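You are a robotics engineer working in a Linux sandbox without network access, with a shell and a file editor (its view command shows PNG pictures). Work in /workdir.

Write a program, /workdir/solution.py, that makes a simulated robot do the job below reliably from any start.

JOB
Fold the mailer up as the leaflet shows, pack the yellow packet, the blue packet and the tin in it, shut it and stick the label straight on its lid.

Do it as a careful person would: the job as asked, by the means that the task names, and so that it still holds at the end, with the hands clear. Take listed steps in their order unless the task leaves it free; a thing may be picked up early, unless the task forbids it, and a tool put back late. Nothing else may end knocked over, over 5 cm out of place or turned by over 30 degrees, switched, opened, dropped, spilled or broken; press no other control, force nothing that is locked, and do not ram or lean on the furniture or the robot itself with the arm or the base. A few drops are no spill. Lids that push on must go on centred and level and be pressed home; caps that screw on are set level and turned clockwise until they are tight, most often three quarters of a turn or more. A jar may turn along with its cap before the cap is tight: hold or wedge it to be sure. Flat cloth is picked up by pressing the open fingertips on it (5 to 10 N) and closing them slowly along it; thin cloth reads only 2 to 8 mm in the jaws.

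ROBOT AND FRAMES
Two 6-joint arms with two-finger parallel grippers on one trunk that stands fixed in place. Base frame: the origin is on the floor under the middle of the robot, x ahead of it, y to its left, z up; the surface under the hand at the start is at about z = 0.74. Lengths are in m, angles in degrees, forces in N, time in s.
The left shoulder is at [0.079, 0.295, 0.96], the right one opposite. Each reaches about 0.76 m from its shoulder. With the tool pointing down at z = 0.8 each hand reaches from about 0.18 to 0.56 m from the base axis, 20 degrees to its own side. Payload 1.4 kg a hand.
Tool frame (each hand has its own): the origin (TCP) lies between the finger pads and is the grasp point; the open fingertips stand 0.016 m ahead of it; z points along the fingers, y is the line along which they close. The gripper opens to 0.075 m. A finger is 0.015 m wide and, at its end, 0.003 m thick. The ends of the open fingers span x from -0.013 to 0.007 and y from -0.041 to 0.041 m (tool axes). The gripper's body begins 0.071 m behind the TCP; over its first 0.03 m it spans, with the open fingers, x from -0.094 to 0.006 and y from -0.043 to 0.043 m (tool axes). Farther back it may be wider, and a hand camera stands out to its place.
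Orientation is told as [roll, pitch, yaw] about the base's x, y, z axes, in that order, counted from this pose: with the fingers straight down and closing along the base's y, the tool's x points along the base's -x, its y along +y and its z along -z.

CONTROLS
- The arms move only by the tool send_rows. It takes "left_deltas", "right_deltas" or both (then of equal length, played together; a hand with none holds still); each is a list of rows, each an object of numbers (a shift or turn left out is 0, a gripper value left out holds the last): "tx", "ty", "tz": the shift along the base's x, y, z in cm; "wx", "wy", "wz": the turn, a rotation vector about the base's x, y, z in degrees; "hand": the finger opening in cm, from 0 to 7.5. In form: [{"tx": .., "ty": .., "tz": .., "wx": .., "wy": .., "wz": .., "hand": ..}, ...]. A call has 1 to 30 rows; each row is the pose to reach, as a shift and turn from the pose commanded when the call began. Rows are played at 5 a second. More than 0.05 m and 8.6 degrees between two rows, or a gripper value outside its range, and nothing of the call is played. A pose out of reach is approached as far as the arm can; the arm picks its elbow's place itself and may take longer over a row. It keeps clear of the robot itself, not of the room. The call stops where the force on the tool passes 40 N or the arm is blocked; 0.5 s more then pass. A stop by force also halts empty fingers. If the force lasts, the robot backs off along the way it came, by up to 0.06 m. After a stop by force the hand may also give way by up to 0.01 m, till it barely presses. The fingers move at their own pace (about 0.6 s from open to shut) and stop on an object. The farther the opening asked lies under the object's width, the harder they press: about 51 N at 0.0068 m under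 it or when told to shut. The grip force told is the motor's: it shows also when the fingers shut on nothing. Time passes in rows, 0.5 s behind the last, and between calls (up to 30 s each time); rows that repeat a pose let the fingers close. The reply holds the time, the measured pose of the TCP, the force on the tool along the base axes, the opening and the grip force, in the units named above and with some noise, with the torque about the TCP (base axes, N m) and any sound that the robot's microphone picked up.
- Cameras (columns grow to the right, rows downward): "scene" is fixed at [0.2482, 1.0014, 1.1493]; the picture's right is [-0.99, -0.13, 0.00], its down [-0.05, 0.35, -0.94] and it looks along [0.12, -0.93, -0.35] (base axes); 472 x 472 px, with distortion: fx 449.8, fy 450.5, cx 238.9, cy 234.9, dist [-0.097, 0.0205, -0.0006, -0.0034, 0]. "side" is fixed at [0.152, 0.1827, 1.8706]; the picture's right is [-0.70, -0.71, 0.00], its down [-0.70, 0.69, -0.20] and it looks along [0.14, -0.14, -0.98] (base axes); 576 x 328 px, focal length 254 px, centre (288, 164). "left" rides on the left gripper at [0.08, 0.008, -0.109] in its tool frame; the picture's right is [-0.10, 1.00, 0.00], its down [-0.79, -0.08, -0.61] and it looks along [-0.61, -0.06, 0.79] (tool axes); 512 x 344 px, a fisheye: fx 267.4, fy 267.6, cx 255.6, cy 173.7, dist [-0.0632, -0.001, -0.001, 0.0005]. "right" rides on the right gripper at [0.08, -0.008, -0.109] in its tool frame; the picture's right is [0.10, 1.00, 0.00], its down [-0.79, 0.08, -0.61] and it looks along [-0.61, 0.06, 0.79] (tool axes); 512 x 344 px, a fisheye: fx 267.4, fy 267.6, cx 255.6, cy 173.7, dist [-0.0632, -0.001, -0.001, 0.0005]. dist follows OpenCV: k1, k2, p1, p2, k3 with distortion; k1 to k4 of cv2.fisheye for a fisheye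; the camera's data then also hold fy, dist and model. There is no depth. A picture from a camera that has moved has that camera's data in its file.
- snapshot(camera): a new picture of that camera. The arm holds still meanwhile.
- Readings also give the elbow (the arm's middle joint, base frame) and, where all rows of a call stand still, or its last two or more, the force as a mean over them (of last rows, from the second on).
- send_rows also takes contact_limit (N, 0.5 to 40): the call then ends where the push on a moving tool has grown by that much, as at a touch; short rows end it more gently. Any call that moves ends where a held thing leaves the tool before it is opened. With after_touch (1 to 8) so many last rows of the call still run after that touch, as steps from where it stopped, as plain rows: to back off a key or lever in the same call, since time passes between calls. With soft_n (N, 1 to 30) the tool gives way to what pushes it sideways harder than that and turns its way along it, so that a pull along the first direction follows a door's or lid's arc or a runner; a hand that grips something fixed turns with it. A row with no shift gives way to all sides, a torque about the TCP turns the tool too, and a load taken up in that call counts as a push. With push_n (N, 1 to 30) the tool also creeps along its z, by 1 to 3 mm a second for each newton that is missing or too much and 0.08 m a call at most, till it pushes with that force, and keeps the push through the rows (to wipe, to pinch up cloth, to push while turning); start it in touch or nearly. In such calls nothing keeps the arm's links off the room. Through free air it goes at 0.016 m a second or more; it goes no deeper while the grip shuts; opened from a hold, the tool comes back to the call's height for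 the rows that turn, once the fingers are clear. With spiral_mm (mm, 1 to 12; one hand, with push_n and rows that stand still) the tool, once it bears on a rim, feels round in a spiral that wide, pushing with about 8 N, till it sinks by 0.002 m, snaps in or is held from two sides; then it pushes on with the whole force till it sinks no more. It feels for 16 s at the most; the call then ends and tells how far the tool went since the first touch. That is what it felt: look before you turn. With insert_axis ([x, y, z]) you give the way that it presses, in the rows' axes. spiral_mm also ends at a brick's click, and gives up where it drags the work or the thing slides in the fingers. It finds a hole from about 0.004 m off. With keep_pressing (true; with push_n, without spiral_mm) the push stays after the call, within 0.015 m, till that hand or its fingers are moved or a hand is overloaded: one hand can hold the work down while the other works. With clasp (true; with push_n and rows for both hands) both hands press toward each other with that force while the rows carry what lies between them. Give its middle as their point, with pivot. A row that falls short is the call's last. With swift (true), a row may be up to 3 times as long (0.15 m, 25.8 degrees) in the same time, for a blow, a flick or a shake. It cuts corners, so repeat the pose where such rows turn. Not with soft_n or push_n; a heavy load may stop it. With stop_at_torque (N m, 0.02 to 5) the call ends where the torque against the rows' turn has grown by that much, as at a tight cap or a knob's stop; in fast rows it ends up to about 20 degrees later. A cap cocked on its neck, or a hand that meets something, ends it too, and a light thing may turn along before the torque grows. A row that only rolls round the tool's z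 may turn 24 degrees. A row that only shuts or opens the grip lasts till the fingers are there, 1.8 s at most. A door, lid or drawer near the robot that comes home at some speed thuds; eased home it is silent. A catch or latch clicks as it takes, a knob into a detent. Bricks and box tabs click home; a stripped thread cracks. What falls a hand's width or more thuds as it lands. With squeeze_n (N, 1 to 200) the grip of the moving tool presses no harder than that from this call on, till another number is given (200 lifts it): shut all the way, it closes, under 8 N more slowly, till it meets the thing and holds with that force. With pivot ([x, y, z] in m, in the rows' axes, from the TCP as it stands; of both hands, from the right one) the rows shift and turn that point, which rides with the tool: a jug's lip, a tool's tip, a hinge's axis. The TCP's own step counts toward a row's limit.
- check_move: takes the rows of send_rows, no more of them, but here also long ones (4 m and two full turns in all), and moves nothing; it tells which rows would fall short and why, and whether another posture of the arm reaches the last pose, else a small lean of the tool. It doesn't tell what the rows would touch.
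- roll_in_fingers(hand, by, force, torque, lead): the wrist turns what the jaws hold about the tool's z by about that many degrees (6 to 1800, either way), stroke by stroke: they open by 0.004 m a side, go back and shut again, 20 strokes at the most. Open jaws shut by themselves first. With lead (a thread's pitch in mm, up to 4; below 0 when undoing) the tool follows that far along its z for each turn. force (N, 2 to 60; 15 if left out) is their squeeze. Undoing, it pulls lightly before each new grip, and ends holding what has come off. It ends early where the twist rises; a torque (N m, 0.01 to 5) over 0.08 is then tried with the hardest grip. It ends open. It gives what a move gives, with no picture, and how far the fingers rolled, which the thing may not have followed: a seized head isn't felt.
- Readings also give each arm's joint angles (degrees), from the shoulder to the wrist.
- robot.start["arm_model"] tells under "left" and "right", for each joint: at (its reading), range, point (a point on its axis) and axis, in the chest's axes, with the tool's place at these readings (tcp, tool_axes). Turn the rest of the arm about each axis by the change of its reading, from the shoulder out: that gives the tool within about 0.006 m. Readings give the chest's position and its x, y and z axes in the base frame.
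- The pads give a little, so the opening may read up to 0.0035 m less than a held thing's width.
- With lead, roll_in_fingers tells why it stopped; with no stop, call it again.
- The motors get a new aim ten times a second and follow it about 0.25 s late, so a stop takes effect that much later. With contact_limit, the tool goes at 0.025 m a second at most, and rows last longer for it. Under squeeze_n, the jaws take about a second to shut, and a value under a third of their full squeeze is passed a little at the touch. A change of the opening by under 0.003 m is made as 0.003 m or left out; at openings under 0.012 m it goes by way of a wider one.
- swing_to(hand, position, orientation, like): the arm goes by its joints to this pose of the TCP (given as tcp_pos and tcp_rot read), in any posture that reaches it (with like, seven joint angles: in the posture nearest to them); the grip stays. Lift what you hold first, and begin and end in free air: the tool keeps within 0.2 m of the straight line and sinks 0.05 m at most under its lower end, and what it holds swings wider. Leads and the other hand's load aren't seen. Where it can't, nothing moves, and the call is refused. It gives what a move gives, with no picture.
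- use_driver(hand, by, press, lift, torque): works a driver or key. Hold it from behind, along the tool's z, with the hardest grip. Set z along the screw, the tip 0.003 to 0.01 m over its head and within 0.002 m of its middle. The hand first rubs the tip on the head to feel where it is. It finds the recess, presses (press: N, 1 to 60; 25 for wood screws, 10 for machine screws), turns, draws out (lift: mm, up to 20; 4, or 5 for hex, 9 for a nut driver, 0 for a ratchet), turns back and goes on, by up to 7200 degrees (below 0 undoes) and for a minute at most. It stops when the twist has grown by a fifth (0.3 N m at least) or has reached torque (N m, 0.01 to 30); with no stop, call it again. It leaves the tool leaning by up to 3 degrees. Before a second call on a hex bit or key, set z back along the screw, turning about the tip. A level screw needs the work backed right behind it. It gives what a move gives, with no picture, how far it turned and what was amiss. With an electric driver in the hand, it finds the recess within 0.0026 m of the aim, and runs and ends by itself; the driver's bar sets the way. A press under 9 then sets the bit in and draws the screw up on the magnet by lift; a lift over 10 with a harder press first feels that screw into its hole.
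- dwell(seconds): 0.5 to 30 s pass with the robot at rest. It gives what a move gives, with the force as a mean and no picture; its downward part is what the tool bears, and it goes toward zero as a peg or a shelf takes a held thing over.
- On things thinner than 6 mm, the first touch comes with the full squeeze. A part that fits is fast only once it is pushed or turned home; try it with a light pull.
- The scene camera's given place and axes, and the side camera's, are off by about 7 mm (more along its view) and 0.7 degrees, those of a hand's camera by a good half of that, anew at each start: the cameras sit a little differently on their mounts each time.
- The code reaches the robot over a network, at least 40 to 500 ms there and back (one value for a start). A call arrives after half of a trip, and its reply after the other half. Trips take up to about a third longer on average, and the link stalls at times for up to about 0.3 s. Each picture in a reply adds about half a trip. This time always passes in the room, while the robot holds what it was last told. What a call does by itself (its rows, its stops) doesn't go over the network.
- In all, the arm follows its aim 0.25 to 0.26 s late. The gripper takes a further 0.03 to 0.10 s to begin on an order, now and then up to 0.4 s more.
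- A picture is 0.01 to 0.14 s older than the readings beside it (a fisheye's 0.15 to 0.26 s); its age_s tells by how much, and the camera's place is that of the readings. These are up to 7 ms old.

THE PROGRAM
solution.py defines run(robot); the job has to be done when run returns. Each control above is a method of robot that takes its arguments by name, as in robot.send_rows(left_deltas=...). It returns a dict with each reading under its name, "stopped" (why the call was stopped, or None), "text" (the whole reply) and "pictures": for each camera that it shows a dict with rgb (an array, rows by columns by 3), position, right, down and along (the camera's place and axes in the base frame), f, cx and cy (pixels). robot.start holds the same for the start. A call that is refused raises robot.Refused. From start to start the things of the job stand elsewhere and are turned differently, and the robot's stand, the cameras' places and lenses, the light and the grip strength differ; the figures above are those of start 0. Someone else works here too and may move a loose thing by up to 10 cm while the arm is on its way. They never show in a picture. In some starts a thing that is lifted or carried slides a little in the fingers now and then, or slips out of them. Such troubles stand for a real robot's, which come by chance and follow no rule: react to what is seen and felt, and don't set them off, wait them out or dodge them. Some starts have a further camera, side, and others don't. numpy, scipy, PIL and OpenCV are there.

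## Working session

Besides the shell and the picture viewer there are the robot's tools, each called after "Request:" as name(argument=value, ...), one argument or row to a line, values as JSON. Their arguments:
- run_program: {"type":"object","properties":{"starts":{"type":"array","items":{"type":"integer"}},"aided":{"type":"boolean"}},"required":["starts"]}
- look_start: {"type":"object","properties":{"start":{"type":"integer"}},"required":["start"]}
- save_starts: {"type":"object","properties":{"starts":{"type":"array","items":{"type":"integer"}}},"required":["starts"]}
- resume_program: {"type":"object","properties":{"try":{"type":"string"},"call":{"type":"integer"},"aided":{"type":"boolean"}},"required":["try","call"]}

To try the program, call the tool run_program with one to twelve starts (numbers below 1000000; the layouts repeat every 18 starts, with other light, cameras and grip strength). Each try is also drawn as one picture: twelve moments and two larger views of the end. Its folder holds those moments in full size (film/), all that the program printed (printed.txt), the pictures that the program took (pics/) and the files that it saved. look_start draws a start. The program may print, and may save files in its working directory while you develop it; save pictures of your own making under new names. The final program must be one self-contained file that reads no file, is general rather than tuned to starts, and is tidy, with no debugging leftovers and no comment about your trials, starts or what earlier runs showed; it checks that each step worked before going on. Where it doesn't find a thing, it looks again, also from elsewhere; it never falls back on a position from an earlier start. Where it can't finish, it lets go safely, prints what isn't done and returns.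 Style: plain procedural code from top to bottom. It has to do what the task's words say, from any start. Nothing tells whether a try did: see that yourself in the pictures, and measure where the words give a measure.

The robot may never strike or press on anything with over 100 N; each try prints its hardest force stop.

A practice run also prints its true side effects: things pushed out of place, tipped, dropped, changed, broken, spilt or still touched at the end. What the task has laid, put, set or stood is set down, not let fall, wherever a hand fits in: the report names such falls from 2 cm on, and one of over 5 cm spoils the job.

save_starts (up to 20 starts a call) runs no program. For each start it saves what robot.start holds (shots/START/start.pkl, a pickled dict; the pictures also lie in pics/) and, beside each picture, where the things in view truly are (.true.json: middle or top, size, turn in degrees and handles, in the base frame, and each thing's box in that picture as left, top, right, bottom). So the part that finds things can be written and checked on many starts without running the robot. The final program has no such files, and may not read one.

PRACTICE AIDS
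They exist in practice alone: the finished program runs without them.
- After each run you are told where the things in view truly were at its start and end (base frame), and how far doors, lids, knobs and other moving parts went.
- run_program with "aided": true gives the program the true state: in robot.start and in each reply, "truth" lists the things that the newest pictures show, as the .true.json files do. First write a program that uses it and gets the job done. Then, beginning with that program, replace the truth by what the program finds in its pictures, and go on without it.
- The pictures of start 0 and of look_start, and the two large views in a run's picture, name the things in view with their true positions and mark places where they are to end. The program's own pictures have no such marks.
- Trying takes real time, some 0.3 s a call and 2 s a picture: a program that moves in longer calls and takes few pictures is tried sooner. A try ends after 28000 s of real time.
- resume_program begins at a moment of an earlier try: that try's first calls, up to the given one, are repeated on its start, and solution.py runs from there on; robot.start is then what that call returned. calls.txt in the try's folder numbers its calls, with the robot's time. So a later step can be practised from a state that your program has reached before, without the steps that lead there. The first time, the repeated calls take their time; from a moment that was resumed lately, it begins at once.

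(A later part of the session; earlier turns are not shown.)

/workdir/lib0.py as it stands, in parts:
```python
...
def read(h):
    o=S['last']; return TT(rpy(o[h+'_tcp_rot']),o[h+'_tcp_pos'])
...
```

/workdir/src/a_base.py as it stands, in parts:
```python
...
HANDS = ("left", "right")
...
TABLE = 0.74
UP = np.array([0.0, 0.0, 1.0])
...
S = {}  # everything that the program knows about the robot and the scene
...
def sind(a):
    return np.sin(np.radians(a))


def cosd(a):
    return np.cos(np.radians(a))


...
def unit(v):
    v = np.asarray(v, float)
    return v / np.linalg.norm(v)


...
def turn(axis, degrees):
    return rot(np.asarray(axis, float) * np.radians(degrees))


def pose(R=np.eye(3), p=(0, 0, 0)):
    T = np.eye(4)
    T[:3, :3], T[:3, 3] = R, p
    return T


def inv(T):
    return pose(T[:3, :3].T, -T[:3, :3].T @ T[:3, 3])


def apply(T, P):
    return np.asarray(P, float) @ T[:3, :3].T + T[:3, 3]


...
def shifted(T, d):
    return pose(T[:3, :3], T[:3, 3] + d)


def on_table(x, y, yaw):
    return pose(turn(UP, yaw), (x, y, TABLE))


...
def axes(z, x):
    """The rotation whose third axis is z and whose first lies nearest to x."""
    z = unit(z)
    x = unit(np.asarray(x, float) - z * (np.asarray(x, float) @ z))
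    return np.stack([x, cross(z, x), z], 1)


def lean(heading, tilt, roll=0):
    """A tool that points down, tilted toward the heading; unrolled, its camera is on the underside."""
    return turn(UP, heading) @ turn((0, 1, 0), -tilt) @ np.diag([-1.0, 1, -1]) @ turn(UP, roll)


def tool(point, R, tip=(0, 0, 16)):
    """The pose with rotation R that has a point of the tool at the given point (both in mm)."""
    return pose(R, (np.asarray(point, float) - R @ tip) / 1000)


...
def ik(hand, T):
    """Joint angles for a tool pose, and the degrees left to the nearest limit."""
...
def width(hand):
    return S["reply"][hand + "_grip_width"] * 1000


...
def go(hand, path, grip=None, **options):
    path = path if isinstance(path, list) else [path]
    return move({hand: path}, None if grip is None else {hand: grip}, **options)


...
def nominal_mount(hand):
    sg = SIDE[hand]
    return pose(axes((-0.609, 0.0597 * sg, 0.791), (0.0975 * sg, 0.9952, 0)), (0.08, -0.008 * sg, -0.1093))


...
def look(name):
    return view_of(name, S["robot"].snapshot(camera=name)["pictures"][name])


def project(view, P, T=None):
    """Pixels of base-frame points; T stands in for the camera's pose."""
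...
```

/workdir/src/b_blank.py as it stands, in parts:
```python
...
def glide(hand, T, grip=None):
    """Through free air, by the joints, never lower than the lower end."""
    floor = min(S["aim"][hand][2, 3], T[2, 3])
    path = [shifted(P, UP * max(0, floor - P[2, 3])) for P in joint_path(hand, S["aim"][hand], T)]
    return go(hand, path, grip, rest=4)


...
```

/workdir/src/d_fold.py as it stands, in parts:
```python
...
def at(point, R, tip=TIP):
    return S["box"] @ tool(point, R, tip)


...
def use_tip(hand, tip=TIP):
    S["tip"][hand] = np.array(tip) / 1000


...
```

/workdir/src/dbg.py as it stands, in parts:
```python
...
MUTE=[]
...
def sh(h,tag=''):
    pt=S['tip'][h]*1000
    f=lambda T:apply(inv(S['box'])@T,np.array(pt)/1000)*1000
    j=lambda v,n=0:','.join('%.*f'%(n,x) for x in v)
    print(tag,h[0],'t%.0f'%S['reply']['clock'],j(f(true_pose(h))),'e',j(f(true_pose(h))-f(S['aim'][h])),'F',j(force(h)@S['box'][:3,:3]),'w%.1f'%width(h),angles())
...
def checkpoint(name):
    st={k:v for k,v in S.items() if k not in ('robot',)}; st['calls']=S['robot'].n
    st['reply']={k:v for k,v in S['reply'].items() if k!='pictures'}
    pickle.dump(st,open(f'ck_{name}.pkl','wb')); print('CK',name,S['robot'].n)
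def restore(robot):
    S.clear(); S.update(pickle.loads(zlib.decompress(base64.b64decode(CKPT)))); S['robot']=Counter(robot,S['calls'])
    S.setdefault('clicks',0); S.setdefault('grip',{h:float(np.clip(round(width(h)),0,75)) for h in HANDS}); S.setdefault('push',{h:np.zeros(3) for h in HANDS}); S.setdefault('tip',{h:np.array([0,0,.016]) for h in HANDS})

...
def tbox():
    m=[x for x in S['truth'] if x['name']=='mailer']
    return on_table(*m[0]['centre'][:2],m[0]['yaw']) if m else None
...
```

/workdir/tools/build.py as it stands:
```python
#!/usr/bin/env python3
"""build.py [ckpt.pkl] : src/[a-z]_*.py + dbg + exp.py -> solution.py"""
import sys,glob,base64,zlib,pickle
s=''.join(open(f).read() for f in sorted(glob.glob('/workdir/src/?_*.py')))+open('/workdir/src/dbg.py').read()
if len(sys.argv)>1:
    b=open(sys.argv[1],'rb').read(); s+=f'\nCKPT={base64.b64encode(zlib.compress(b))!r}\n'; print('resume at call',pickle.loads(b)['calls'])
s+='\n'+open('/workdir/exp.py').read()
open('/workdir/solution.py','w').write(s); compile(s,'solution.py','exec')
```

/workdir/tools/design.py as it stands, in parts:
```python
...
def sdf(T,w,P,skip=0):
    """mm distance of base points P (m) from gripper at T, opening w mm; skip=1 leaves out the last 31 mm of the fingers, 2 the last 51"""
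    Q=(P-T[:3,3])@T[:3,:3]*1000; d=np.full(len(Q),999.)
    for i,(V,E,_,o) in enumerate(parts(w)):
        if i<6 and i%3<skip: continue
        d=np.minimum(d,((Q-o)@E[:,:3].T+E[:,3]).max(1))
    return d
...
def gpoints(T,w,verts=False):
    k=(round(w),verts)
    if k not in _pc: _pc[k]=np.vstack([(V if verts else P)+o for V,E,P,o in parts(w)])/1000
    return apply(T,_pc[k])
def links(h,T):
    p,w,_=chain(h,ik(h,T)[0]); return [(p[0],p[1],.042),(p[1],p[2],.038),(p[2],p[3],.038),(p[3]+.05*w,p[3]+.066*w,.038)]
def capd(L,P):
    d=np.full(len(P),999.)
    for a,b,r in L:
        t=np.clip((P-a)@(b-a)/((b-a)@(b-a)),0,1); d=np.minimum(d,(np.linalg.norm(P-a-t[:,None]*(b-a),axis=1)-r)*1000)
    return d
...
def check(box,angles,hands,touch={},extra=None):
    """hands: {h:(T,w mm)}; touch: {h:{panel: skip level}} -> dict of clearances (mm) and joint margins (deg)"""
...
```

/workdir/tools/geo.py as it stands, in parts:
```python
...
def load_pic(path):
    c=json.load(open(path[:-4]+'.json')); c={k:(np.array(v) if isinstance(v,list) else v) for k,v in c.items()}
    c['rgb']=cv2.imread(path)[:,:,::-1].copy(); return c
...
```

View /workdir/tmp/v2.png

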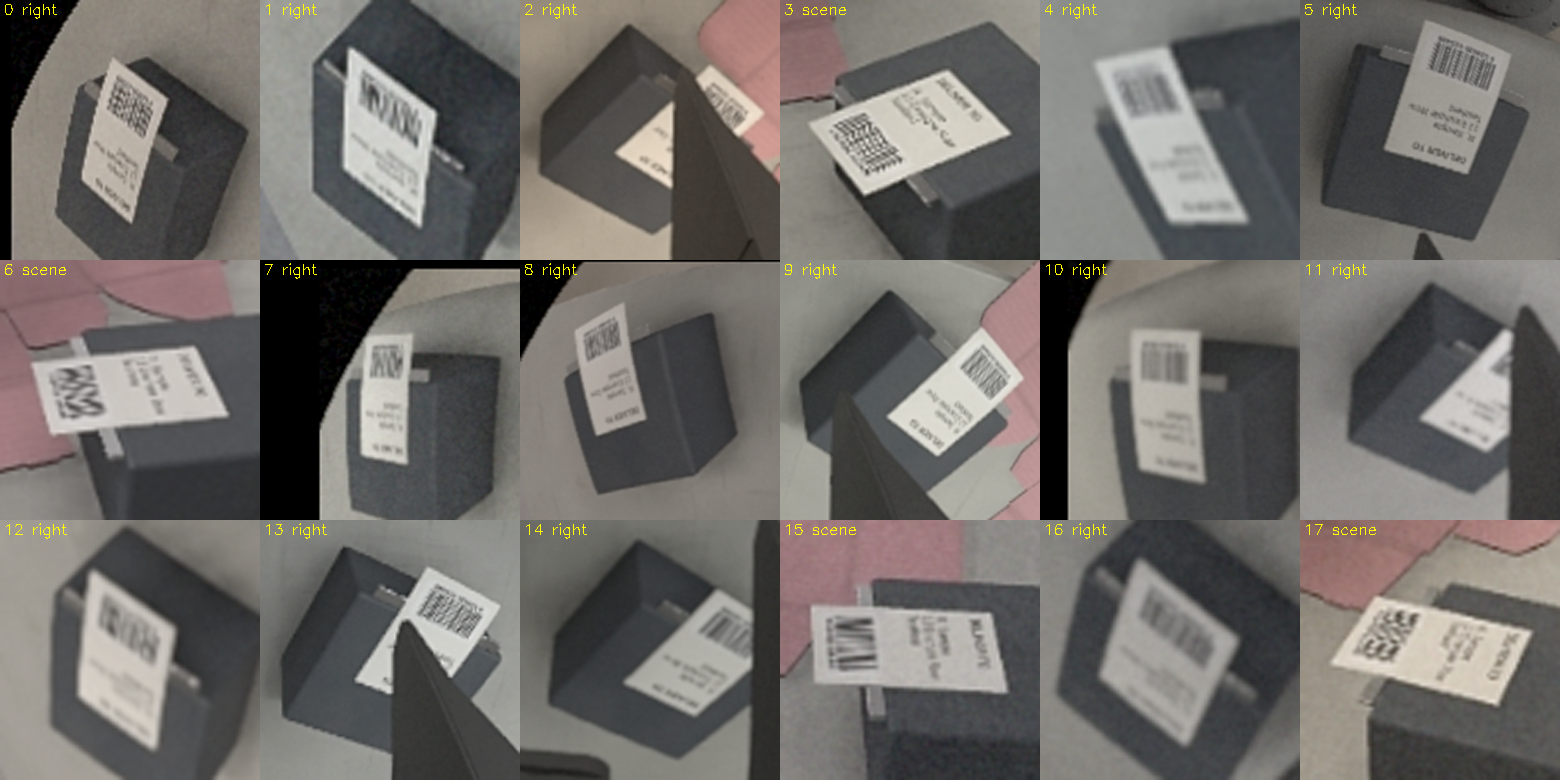

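```bash
cd /workdir; cat > tmp/d10.py <<'E'
import sys; sys.path.insert(0,'/workdir/tools')
from design import *
L={0:(0.346,-0.384,-119),1:(0.472,-0.419,-124),2:(0.405,-0.336,-126),3:(0.467,-0.389,-78),4:(0.454,-0.413,-76),5:(0.266,-0.317,-97),6:(0.513,-0.341,-91),7:(0.261,-0.335,-97),8:(0.315,-0.349,-78),9:(0.372,-0.199,-118),10:(0.268,-0.288,-102),11:(0.467,-0.322,-115),12:(0.418,-0.37,-119),13:(0.399,-0.279,-112),14:(0.442,-0.36,-119),15:(0.566,-0.298,-123),16:(0.425,-0.234,-127),17:(0.532,-0.321,-107)}
FD=np.array([(x,-.021,z) for x in np.linspace(-.06,.06,13) for z in np.linspace(-.07,-.002,8)]+[(x,y,-.003) for x in np.linspace(-.06,.06,13) for y in np.linspace(-.021,.097,9)]+[(x,y,z) for x in(-.06,.06) for y in np.linspace(-.021,.097,7) for z in(-.03,-.06)])
def lgrasp(beta,gamma,sg,y=-33):
    R=turn((1,0,0),-beta)@turn(UP,gamma)@axes((0,1,0),(sg,0,0))
    return tool((0,y,0),R)
def clear(h,T,w,P):
    V=gpoints(T,w,True); Ls=links(h,T); Q=np.vstack([V]+[np.linspace(a,b,4) for a,b,r in Ls[1:]]); r=np.r_[np.zeros(len(V)),[.04]*12]
    e=np.c_[Q[:,0]-.145,abs(Q[:,1])-.45,abs(Q[:,2]-.865)-.03]
    return ik(h,T)[1],((np.linalg.norm(np.maximum(e,0),axis=1)+np.minimum(e.max(1),0)-r).min()*1000),((Q[:,2]-r).min()-TABLE)*1000,min(sdf(T,w,P).min(),capd(Ls[1:],P).min())
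if __name__=='__main__':
  for s,l in L.items():
    lab=shifted(on_table(*l),UP*.075); P=apply(lab,FD); line=f'{s:2d} {l} '
    for h in HANDS:
        for beta in range(0,91,10):
            ok=[]
            for gamma in range(-90,91,15):
                for sg in (1,-1):
                    T=lab@lgrasp(beta,gamma,sg)
                    if ik(h,T)[1]<8: continue
                    j,p,t,f=clear(h,T,24,P)
                    if p>28 and t>12 and f>1: ok.append(f'{gamma}{"+" if sg>0 else "-"}')
            if ok: line+=f' | {h[0]} b{beta}: '+' '.join(ok); break
    print(line)
E
python3 tmp/d10.py
```

```text
 0 (0.346, -0.384, -119)  | l b0: -90- -75- -45+ | r b20: -45+
 1 (0.472, -0.419, -124)  | r b10: -30+
 2 (0.405, -0.336, -126)  | l b0: -75- -60- -45+ -45- -30+ -30- -15+ | r b10: -30+ -15+
 3 (0.467, -0.389, -78)  | r b10: 15-
 4 (0.454, -0.413, -76)  | r b10: 15-
 5 (0.266, -0.317, -97)  | l b80: -60- -45- | r b70: -45+
 6 (0.513, -0.341, -91)  | l b10: -75- -60- -45+ | r b10: -60- -45+ 45-
 7 (0.261, -0.335, -97)  | l b80: -60- -45- | r b80: -30+ -30- -15+
 8 (0.315, -0.349, -78)  | l b70: -60- | r b50: 45- 60-
 9 (0.372, -0.199, -118)  | l b0: -90- | r b30: -30+ -15+
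10 (0.268, -0.288, -102)  | l b80: -60- -45- -30- | r b70: -45+ -30+
11 (0.467, -0.322, -115)  | l b0: -75- -60- -45+ -45- -30+ -30- -15+ 0+ | r b10: -30+ -15+
12 (0.418, -0.37, -119)  | l b0: -75- -60- -45+ -45- -30+ | r b10: -30+
13 (0.399, -0.279, -112)  | l b0: -90- -75- -60- -45+ -30+ | r b20: -45+ -30+ -15+
14 (0.442, -0.36, -119)  | l b0: -60- -45+ -45- -30+ -15+ | r b10: -30+
15 (0.566, -0.298, -123)  | l b0: -45- -30- -15+ -15- 0+ | r b10: -15+ 0+
16 (0.425, -0.234, -127)  | l b0: -75- -60- -45+ -30+ | r b10: -15+ 0+
17 (0.532, -0.321, -107)  | l b0: -60- -45- -30+ -15+ | r b10: -30+
```

```bash
cd /workdir; cat > tmp/d11.py <<'E'
from d10 import *
for s in (7,8):
    lab=shifted(on_table(*L[s]),UP*.075); P=apply(lab,FD)
    for h in HANDS:
      for beta in (-45,-30,-15,0,15,30,45,60,70,80):
        out=[]
        for gamma in range(-105,106,15):
            for sg in (1,-1):
                T=lab@lgrasp(beta,gamma,sg)
                if ik(h,T)[1]<3: continue
                j,p,t,f=clear(h,T,16,P)
                if p>10 and f>0: out.append(f'{gamma}{"+" if sg>0 else "-"}(j{j:.0f} p{p:.0f}'+(f' t{t:.0f}' if t<15 else '')+')')
        if out: print(s,h,beta,' '.join(out))
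E
cd tmp; python3 d11.py
```

```text
7 left 70 -75-(j43 p15 t4) -60-(j52 p19) -45-(j32 p20)
7 left 80 -75-(j46 p29 t5) -60-(j47 p39) -45-(j24 p37)
7 right -30 -75-(j7 p30 t-75) -60-(j7 p11 t-91) 60+(j4 p11 t-91) 75+(j4 p29 t-75)
7 right 60 -45+(j29 p14)
7 right 70 -45+(j31 p25) -30+(j20 p17) -30-(j3 p13) -15+(j12 p11)
7 right 80 -45+(j35 p36) -30+(j26 p31) -30-(j8 p30) -15+(j19 p30) -15-(j16 p19) 0+(j16 p27) 0-(j17 p16) 15+(j16 p23) 15-(j22 p13) 30-(j29 p19) 45-(j39 p19)
8 left 60 -60-(j34 p16)
8 left 70 -75-(j48 p16 t4) -60-(j33 p38)
8 left 80 -75-(j47 p30 t5) -60-(j31 p59)
8 right -15 -90-(j14 p16 t-42)
8 right 0 -90-(j13 p20 t-31)
8 right 15 -90-(j12 p19 t-20) 60+(j4 p28 t4)
8 right 30 60-(j4 p14 t2)
8 right 45 -60+(j19 p11 t15) 15-(j24 p12) 30-(j38 p15) 45-(j30 p21) 60-(j9 p32 t15)
8 right 60 -45+(j12 p17) -30+(j4 p18) -15-(j8 p33) 0+(j5 p30) 0-(j18 p41) 15-(j31 p45) 30-(j45 p54) 45-(j29 p60)
8 right 70 -60-(j3 p38) -45+(j18 p33) -45-(j10 p55) -30+(j12 p41) -30-(j11 p56) -15+(j10 p48) -15-(j16 p53) 0+(j8 p43) 0-(j25 p60) 15-(j36 p68) 30-(j43 p76) 45-(j27 p86)
8 right 80 -60-(j6 p59) -45+(j24 p49) -45-(j19 p68) -30+(j20 p61) -30-(j20 p68) -15+(j20 p58) -15-(j25 p73) 0+(j10 p61) 0-(j33 p79) 15-(j42 p84) 30-(j37 p90) 45-(j24 p97)
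```

```bash
cd /workdir; cat > tmp/d12.py <<'E'
from d10 import *
import pickle
lab=shifted(on_table(*L[5]),UP*.075); P=apply(lab,FD); box=on_table(.392,.122,-82)
def near(y,z,w,beta,gamma,sg):
    R=turn((1,0,0),-beta)@turn(UP,gamma)@axes((0,1,0),(sg,0,0)); s=-np.sign(R[1,1])
    return lab@tool((0,y,z),R,(0,s*w/2,16))
for beta in (70,76,82):
  for gamma in (-30,-15,0,15):
    for sg in (1,-1):
        r=np.min([clear('right',near(y,z,w,beta,gamma,sg),w,P) for y,z,w in ((-49,30,70),(-49,-8,70),(-42,-5,64),(-29,10,20),(-29,10,0),(20,70,0))],0)
        if r[0]>5: print(beta,gamma,sg,r)
rng=np.random.default_rng(0); best=(-9,0); tg=apply(lab,(0,-.025,.01)); R0=near(-45,-5,70,76,0,1)
for _ in range(4000):
    cam=tg+[rng.uniform(-.02,.08),rng.uniform(.12,.2),rng.uniform(.0,.07)]; d=unit(tg-cam)
    Rc=axes(unit(d+rng.normal(0,.25,3)),rng.normal(0,1,3)); T=pose(Rc,cam)@inv(nominal_mount('left'))
    if ik('left',T)[1]<12: continue
    c=(tg-cam)@Rc
    if c[1]/c[2]>-.05 or abs(c[1]/c[2])>.4 or abs(c[0]/c[2])>.4: continue
    o=check(box,SHELL|{'lid':90,'tuck':90,'left wing':90,'right wing':90},{'left':(T,75),'right':(R0,70)},extra=P)
    m=min(o['l card'][0]-20,o['l table'][0]-15,o['l plate'][0]-35,o['hands'][0]-70,o['l extra'][0]-20,(gpoints(T,75,True)[:,2].min()-TABLE)*1000-15)
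    sc=min(m,0)-np.linalg.norm(tg-cam)*10-abs(d[0])*3-abs(d[2])*2
    if sc>best[0]: best=(sc,T,cam,m)
print(best[0],best[2]*1000,best[3]); print(np.round(best[1],4).tolist())
E
cd tmp; python3 d12.py
```

```text
70 -30 1 [25.6 26.1 63.  11.2]
70 -15 1 [16.9 23.4 64.6 11.9]
70 -15 -1 [10.8 10.2 64.9 10.9]
70 0 1 [11.5 21.4 66.3 14. ]
70 0 -1 [10.5 14.2 66.3 14. ]
70 15 1 [10.2 17.1 64.9 10.9]
70 15 -1 [14.5 11.2 64.6 11.9]
76 -30 1 [28.7 35.8 63.1  9.9]
76 -15 1 [21.  34.1 64.8 10.7]
76 -15 -1 [15.8 19.5 65.   9.6]
76 0 1 [16.3 31.3 66.5 12.6]
76 0 -1 [15.4 20.6 66.5 12.6]
76 15 1 [15.2 28.5 65.   9.6]
76 15 -1 [18.9 17.7 64.8 10.7]
82 -30 1 [31.3 44.3 63.3  2.9]
82 -15 1 [25.3 41.1 64.9  4.6]
82 -15 -1 [20.8 29.7 65.2  4.9]
82 0 1 [21.3 38.5 66.7  5.1]
82 0 -1 [20.4 27.8 66.7  5.1]
82 15 1 [20.3 36.6 65.2  4.9]
82 15 -1 [23.3 24.8 64.9  4.6]Traceback (most recent call last):
  File "/workdir/tmp/d12.py", line 23, in <module>
    print(best[0],best[2]*1000,best[3]); print(np.round(best[1],4).tolist())
                  ~~~~^^^
IndexError: tuple index out of range
```

```bash
cd /workdir/tmp; python3 - <<'E'
s=open('d12.py').read()
a=s.index('for beta in'); b=s.index('rng=')
s=s[:a]+s[b:]
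s=s.replace("Rc=axes(unit(d+rng.normal(0,.25,3)),rng.normal(0,1,3));","Rc=lean(rng.uniform(-120,-20),rng.uniform(0,80),rng.uniform(-180,180))@nominal_mount('left')[:3,:3];").replace("range(4000)","range(30000)").replace("rng.uniform(.0,.07)","rng.uniform(.0,.14)").replace("(-9,0)","(-999,0)").replace("if c[1]/c[2]>-.05","if c[2]<0 or c[1]/c[2]>0")
open('d13.py','w').write(s)
E
python3 d13.py
```

```text
-49.303141361732266 [ 235.1 -156.4  848. ] -47.30759544316987
[[-0.8951, -0.2722, -0.3532, 0.2703], [0.1856, 0.4928, -0.8501, -0.2681], [0.4055, -0.8265, -0.3906, 0.7794], [0.0, 0.0, 0.0, 1.0]]
```

```bash
cd /workdir/tmp; sed -i 's/rng.uniform(-.02,.08),rng.uniform(.12,.2),rng.uniform(.0,.14)/rng.uniform(-.0,.14),rng.uniform(.17,.3),rng.uniform(.02,.2)/; s/abs(c\[1\]\/c\[2\])>.4 or abs(c\[0\]\/c\[2\])>.4/abs(c[1]\/c[2])>.55 or abs(c[0]\/c[2])>.8/; s/range(30000)/range(20000)/' d13.py; python3 d13.py
```

```text
-3.2458291175904446 [258.8 -25.  848.2] 1.1199867323659163
[[-0.8364, 0.545, -0.0588, 0.315], [0.4492, 0.62, -0.6433, -0.1362], [-0.3141, -0.5645, -0.7634, 0.7944], [0.0, 0.0, 0.0, 1.0]]
```

```bash
cd /workdir; cat > exp.py <<'E'
def lab():
    t=[x for x in S['truth'] if x['name']=='label']; return ' '.join(f"{x['centre']} {x['size']} yaw {x['yaw']} tilt {x['tilt']} {x['foot_top_z']}" for x in t)
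def run(robot):
    restore(robot); robot=S['robot']; MUTE.extend(['mailer']); box=S['box']
    L=S['tcorr']@shifted(on_table(.266,-.317,-97),UP*.075)
    V=np.array([[-0.8364, 0.545, -0.0588, 0.315], [0.4492, 0.62, -0.6433, -0.1362], [-0.3141, -0.5645, -0.7634, 0.7944], [0.0, 0.0, 0.0, 1.0]]); V=pose(axes(V[:3,2],V[:3,0]),V[:3,3]+[0,0,.01])
    R=turn((1,0,0),-76)@turn(UP,-5)@axes((0,1,0),(1,0,0)); s=-np.sign(R[1,1])
    def near(y,z,w): return (L@tool((0,y,z),R,(0,s*w/2,16)),np.zeros(3),w)
    def show(tag):
        look('left'); look('right'); S['box']=L; S['tip']['right']=np.array([0,s*width('right')/2,16])/1000; sh('right',tag); print('   ',lab()); S['box']=box; use_tip('right')
    go('right',shifted(S['aim']['right'],UP*.05),rest=0)
    glide('right',near(-50,45,70)[0],70); glide('left',shifted(V,UP*.1),75); go('left',V); show('above'); checkpoint('above')
    go('right',[near(-50,5,70),near(-50,-9,70)],step=.008); show('down')
    go('right',[near(-42,-5,64)],step=.002); show('touch')
    go('right',[near(-36,5,50)],step=.003); show('lift')
    go('right',[near(-29,10,34),near(-28,10,20)],step=.002); show('up')
    go('right',[near(-28,10,w) for w in (15,10,5,0)],rest=4); show('pinch'); checkpoint('pinch')
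    go('right',[near(-20,40,0)],step=.005); show('peel')
    go('right',[near(10,70,0),near(30,110,0)],step=.008); show('off'); checkpoint('off')
E
python3 tools/build.py runs/058_start5/ck_shut.pkl; python3 tools/dry.py
```

```text
resume at call 308
limits: 0 [] [] {'left': 52, 'right': 18}
```

Request:
resume_program(
  try="058_start5",
  call=308,
  aided=true,
)

```text
start 5: the program ran to its end; ended at 831 s after 27 calls; force stops 0; side effects: rm label is still touched; picture: runs/059_start5/film.png
truly, at the start (base frame, m): mailer middle [0.397, -0.002, 0.741], turned 6.0 degrees; packet middle [0.563, 0.312, 0.748], turned 127.0 degrees; mailer inside top [0.397, 0.002, 0.743], turned 6.0 degrees; packet middle [0.331, 0.41, 0.748], turned 55.0 degrees; tin middle [0.487, 0.504, 0.748], turned 121.0 degrees; label middle [0.266, -0.317, 0.815], turned -97.0 degrees; label feeder middle [0.304, -0.322, 0.777], turned -97.0 degrees; mailer tuck flap middle [0.369, 0.261, 0.741], turned to -0.0 degrees (shut 90.0, open 0.0); mailer left lid wing middle [0.272, 0.164, 0.741], turned to 0.0 degrees (shut 90.0, open 0.0); mailer lid middle [0.378, 0.176, 0.741], turned to -0.0 degrees (shut 90.0, open 0.0); mailer left back ear middle [0.277, 0.074, 0.741], turned to 0.0 degrees (shut 90.0, open 0.0); mailer back wall middle [0.388, 0.088, 0.741], turned to -0.0 degrees (shut 90.0, open 0.0); mailer right lid wing middle [0.484, 0.187, 0.741], turned to 0.0 degrees (shut 90.0, open 0.0); mailer right back ear middle [0.499, 0.098, 0.741], turned to 0.0 degrees (shut 90.0, open 0.0); mailer left outer wall middle [0.27, -0.016, 0.741], turned to -0.0 degrees (shut 90.0, open 0.0); mailer left front ear middle [0.296, -0.103, 0.741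], turned to -0.0 degrees (shut 90.0, open 0.0)
truly, at the end (base frame, m): mailer middle [0.392, 0.122, 0.741], turned -82.0 degrees; tin middle [0.389, 0.112, 0.783], turned -77.0 degrees; label middle [0.302, -0.319, 0.897], turned -96.0 degrees; label feeder middle [0.303, -0.322, 0.777], turned -97.0 degrees; mailer right wall top middle [0.405, 0.035, 0.815], turned to 87.0 degrees (shut 90.0, open 0.0); mailer right inner wall middle [0.405, 0.039, 0.779], turned to 92.5 degrees (shut 90.0, open 0.0); mailer front wall middle [0.339, 0.114, 0.778], turned to 89.3 degrees (shut 90.0, open 0.0); mailer tuck flap middle [0.342, 0.114, 0.777], turned to 88.2 degrees (shut 90.0, open 0.0); mailer lid middle [0.393, 0.122, 0.812], turned to 91.5 degrees (shut 90.0, open 0.0); mailer left inner wall middle [0.38, 0.205, 0.779], turned to 94.0 degrees (shut 90.0, open 0.0); mailer left wall top middle [0.38, 0.209, 0.815], turned to 85.5 degrees (shut 90.0, open 0.0); mailer left outer wall middle [0.379, 0.212, 0.778], turned to 89.6 degrees (shut 90.0, open 0.0)
truly, parts that move: mailer tuck flap turns from 90 (shut) to 0 (open) degrees: -0 at the start, -0 to 125.7 on the way, 88.2 at the end; mailer left lid wing turns from 90 (shut) to 0 (open) degrees: 0 at the start, 0 to 90.6 on the way, 90.5 at the end; mailer lid turns from 90 (shut) to 0 (open) degrees: -0 at the start, -2.9 to 91.5 on the way, 91.5 at the end; mailer left back ear turns from 90 (shut) to 0 (open) degrees: 0 at the start, 0 to 0 on the way, 0 at the end; mailer back wall turns from 90 (shut) to 0 (open) degrees: -0 at the start, -0 to 91.1 on the way, 91 at the end; mailer right lid wing turns from 90 (shut) to 0 (open) degrees: 0 at the start, 0 to 90.5 on the way, 90.4 at the end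; mailer right back ear turns from 90 (shut) to 0 (open) degrees: 0 at the start, 0 to 89.5 on the way, 89.5 at the end; mailer left outer wall turns from 90 (shut) to 0 (open) degrees: -0 at the start, -0 to 89.6 on the way, 89.6 at the end
!! taken
!! taken
above r t804 3,-53,42 e 3,-2,-3 F 0,0,-0 w70.4  |392 122 741 -82 t0
    [0.266, -0.317, 0.815] [0.06, 0.09, 0.0] yaw -97.0 tilt 0 [0.814, 0.816]
CK above 314
!! taken
!! taken
down r t808 3,-54,-11 e 3,-4,-2 F 0,-0,1 w70.4  |392 122 741 -82 t0
    [0.266, -0.317, 0.815] [0.06, 0.09, 0.0] yaw -97.0 tilt 0 [0.814, 0.816]
!! taken
!! taken
touch r t811 3,-46,-8 e 3,-4,-3 F -0,-2,-0 w64.5  |392 122 741 -82 t0
    [0.266, -0.317, 0.815] [0.06, 0.09, 0.0] yaw -97.0 tilt 0 [0.814, 0.816]
!! taken
!! taken
lift r t814 3,-45,2 e 3,-10,-3 F -0,-0,-1 w49.6  |392 122 741 -82 t0
    [0.267, -0.317, 0.82] [0.06, 0.09, 0.0] yaw -97.0 tilt 0 [0.815, 0.824]
!! taken
!! taken
up r t818 2,-31,9 e 2,-3,-1 F -0,1,-0 w20.2  |392 122 741 -82 t0
    [0.272, -0.318, 0.828] [0.06, 0.09, 0.0] yaw -97.0 tilt 0 [0.815, 0.841]
!! taken
!! taken
pinch r t821 3,-22,13 e 3,6,3 F 0,3,0 w0.2  |392 122 741 -82 t0
    [0.277, -0.318, 0.83] [0.06, 0.09, 0.0] yaw -97.0 tilt 1 [0.815, 0.845]
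CK pinch 329
!! taken
!! taken
peel r t825 3,-21,39 e 3,-1,-1 F -1,0,-1 w0.3  |392 122 741 -82 t0
    [0.274, -0.317, 0.843] [0.06, 0.09, 0.0] yaw -97.0 tilt 40 [0.815, 0.872]
!! taken
!! taken
off r t830 2,29,108 e 2,-1,-2 F 0,-1,-1 w0.3  |392 122 741 -82 t0
    [0.302, -0.319, 0.897] [0.06, 0.09, 0.0] yaw -96.0 tilt 77 [0.853, 0.941]
CK off 335
```

```bash
cd /workdir; python3 - <<'E'
import sys,glob,cv2,numpy as np; sys.path.insert(0,'tools'); import geo
rows=[]
for cam,r in (('left',70),('right',125)):
    ims=[]
    for i,f in enumerate(sorted(glob.glob(f'runs/059_start5/pics/*_{cam}.png'))):
        c=geo.load_pic(f); x,y=geo.project(c,np.array([.25,-.315,.835+(.05 if i==7 else 0)])).astype(int) if cam=='left' else (256,130)
        im=np.pad(c['rgb'][:,:,::-1],((r,r),(r,r),(0,0)))[y:y+2*r,x:x+2*r]
        ims.append(cv2.resize((255*(im/255.)**.65).astype(np.uint8),(380,380),interpolation=cv2.INTER_CUBIC))
    rows+=[np.hstack(ims[:4]),np.hstack(ims[4:])]
cv2.imwrite('tmp/v.png',np.vstack(rows))
E
```

```text
(no output)
```

View /workdir/tmp/v.png

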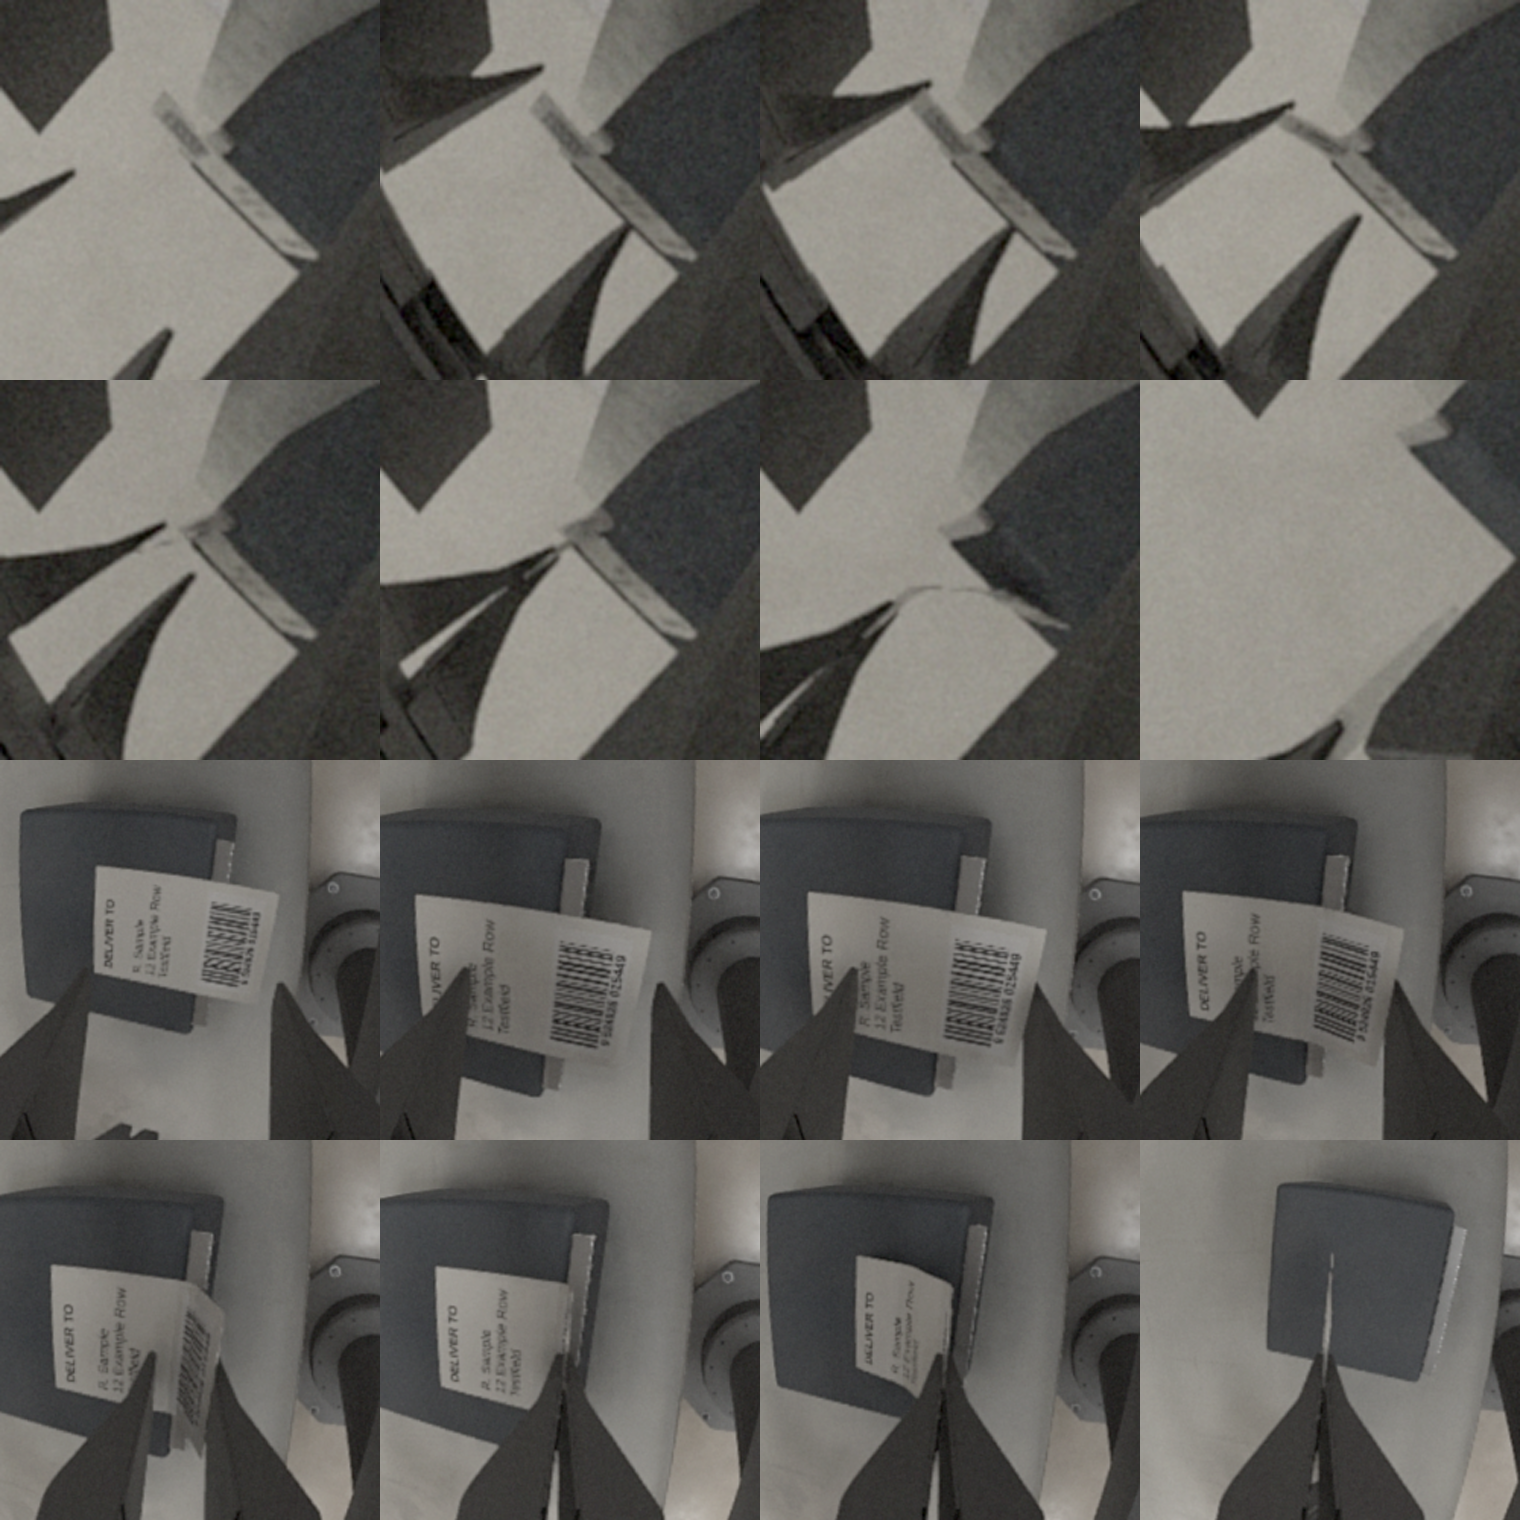

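```bash
cd /workdir
cat > exp.py <<'E'
def lab():
    t=[x for x in S['truth'] if x['name']=='label']; return ' '.join(f"{np.round(apply(inv(tbox()),x['centre'])*1000) if tbox() is not None else x['centre']} yaw {x['yaw']} tilt {x['tilt']} {x['foot_top_z']}" for x in t)
def run(robot):
    restore(robot); robot=S['robot']; MUTE.extend(['mailer'])
    def tip(y,z,beta,w=0,down=0,side=0):
        R=turn((1,0,0),-beta)@turn(UP,-5)@axes((0,1,0),(1,0,0)); s=np.sign(R[1,1])
        return (at((12,y,75+z),R,(0,s*side*w/2,16)),-down*UP,w)
    def show(tag):
        look('left'); look('right'); sh('right',tag); print('   ',lab())
    go('left',shifted(S['aim']['left'],UP*.12),rest=0); glide('left',at((-165,0,150),lean(0,40)))
    b=60; F=72; y0=46.5
    glide('right',tip(y0-F*cosd(b),F*sind(b)+15,b)[0]); show('above'); checkpoint('above')
    go('right',tip(y0-F*cosd(b),F*sind(b)-1,b),step=.004); show('touch')
    go('right',[tip(y0-r*cosd(a),r*sind(a),b) for a,r in ((50,71),(40,70.5),(30,70))],step=.005); show('half')
    go('right',[tip(y0-r*cosd(a),r*sind(a),b) for a,r in ((20,69.5),(8,69))],step=.005); show('laid'); checkpoint('laid')
    go('right',[tip(-22,9,b+w,w,0,-1) for w in (6,12,18,24,30)],step=.005); show('open')
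    go('right',[tip(8,0,95,30,0,1),tip(8,0,95,30,4,1)],step=.004); show('press')
    go('right',[tip(8,0,95,w,4,1) for w in range(33,76,3)]); show('wide')
    go('right',[tip(8,0,95,75,0,1),tip(8,40,90,75,0,1)],step=.006); show('lifted'); checkpoint('lifted')
E
python3 tools/build.py runs/059_start5/ck_off.pkl; python3 tools/dry.py
```

```text
resume at call 335
limits: 31 ['#DBG limit right [ 59.  77.  14.  85. 102. -39.]', '#DBG limit right [ 57.  78.  14.  89.  98. -40.]'] ['#DBG limit right [ 57.  75.  14.  95.  93. -40.]'] {'left': 23, 'right': -41}
```

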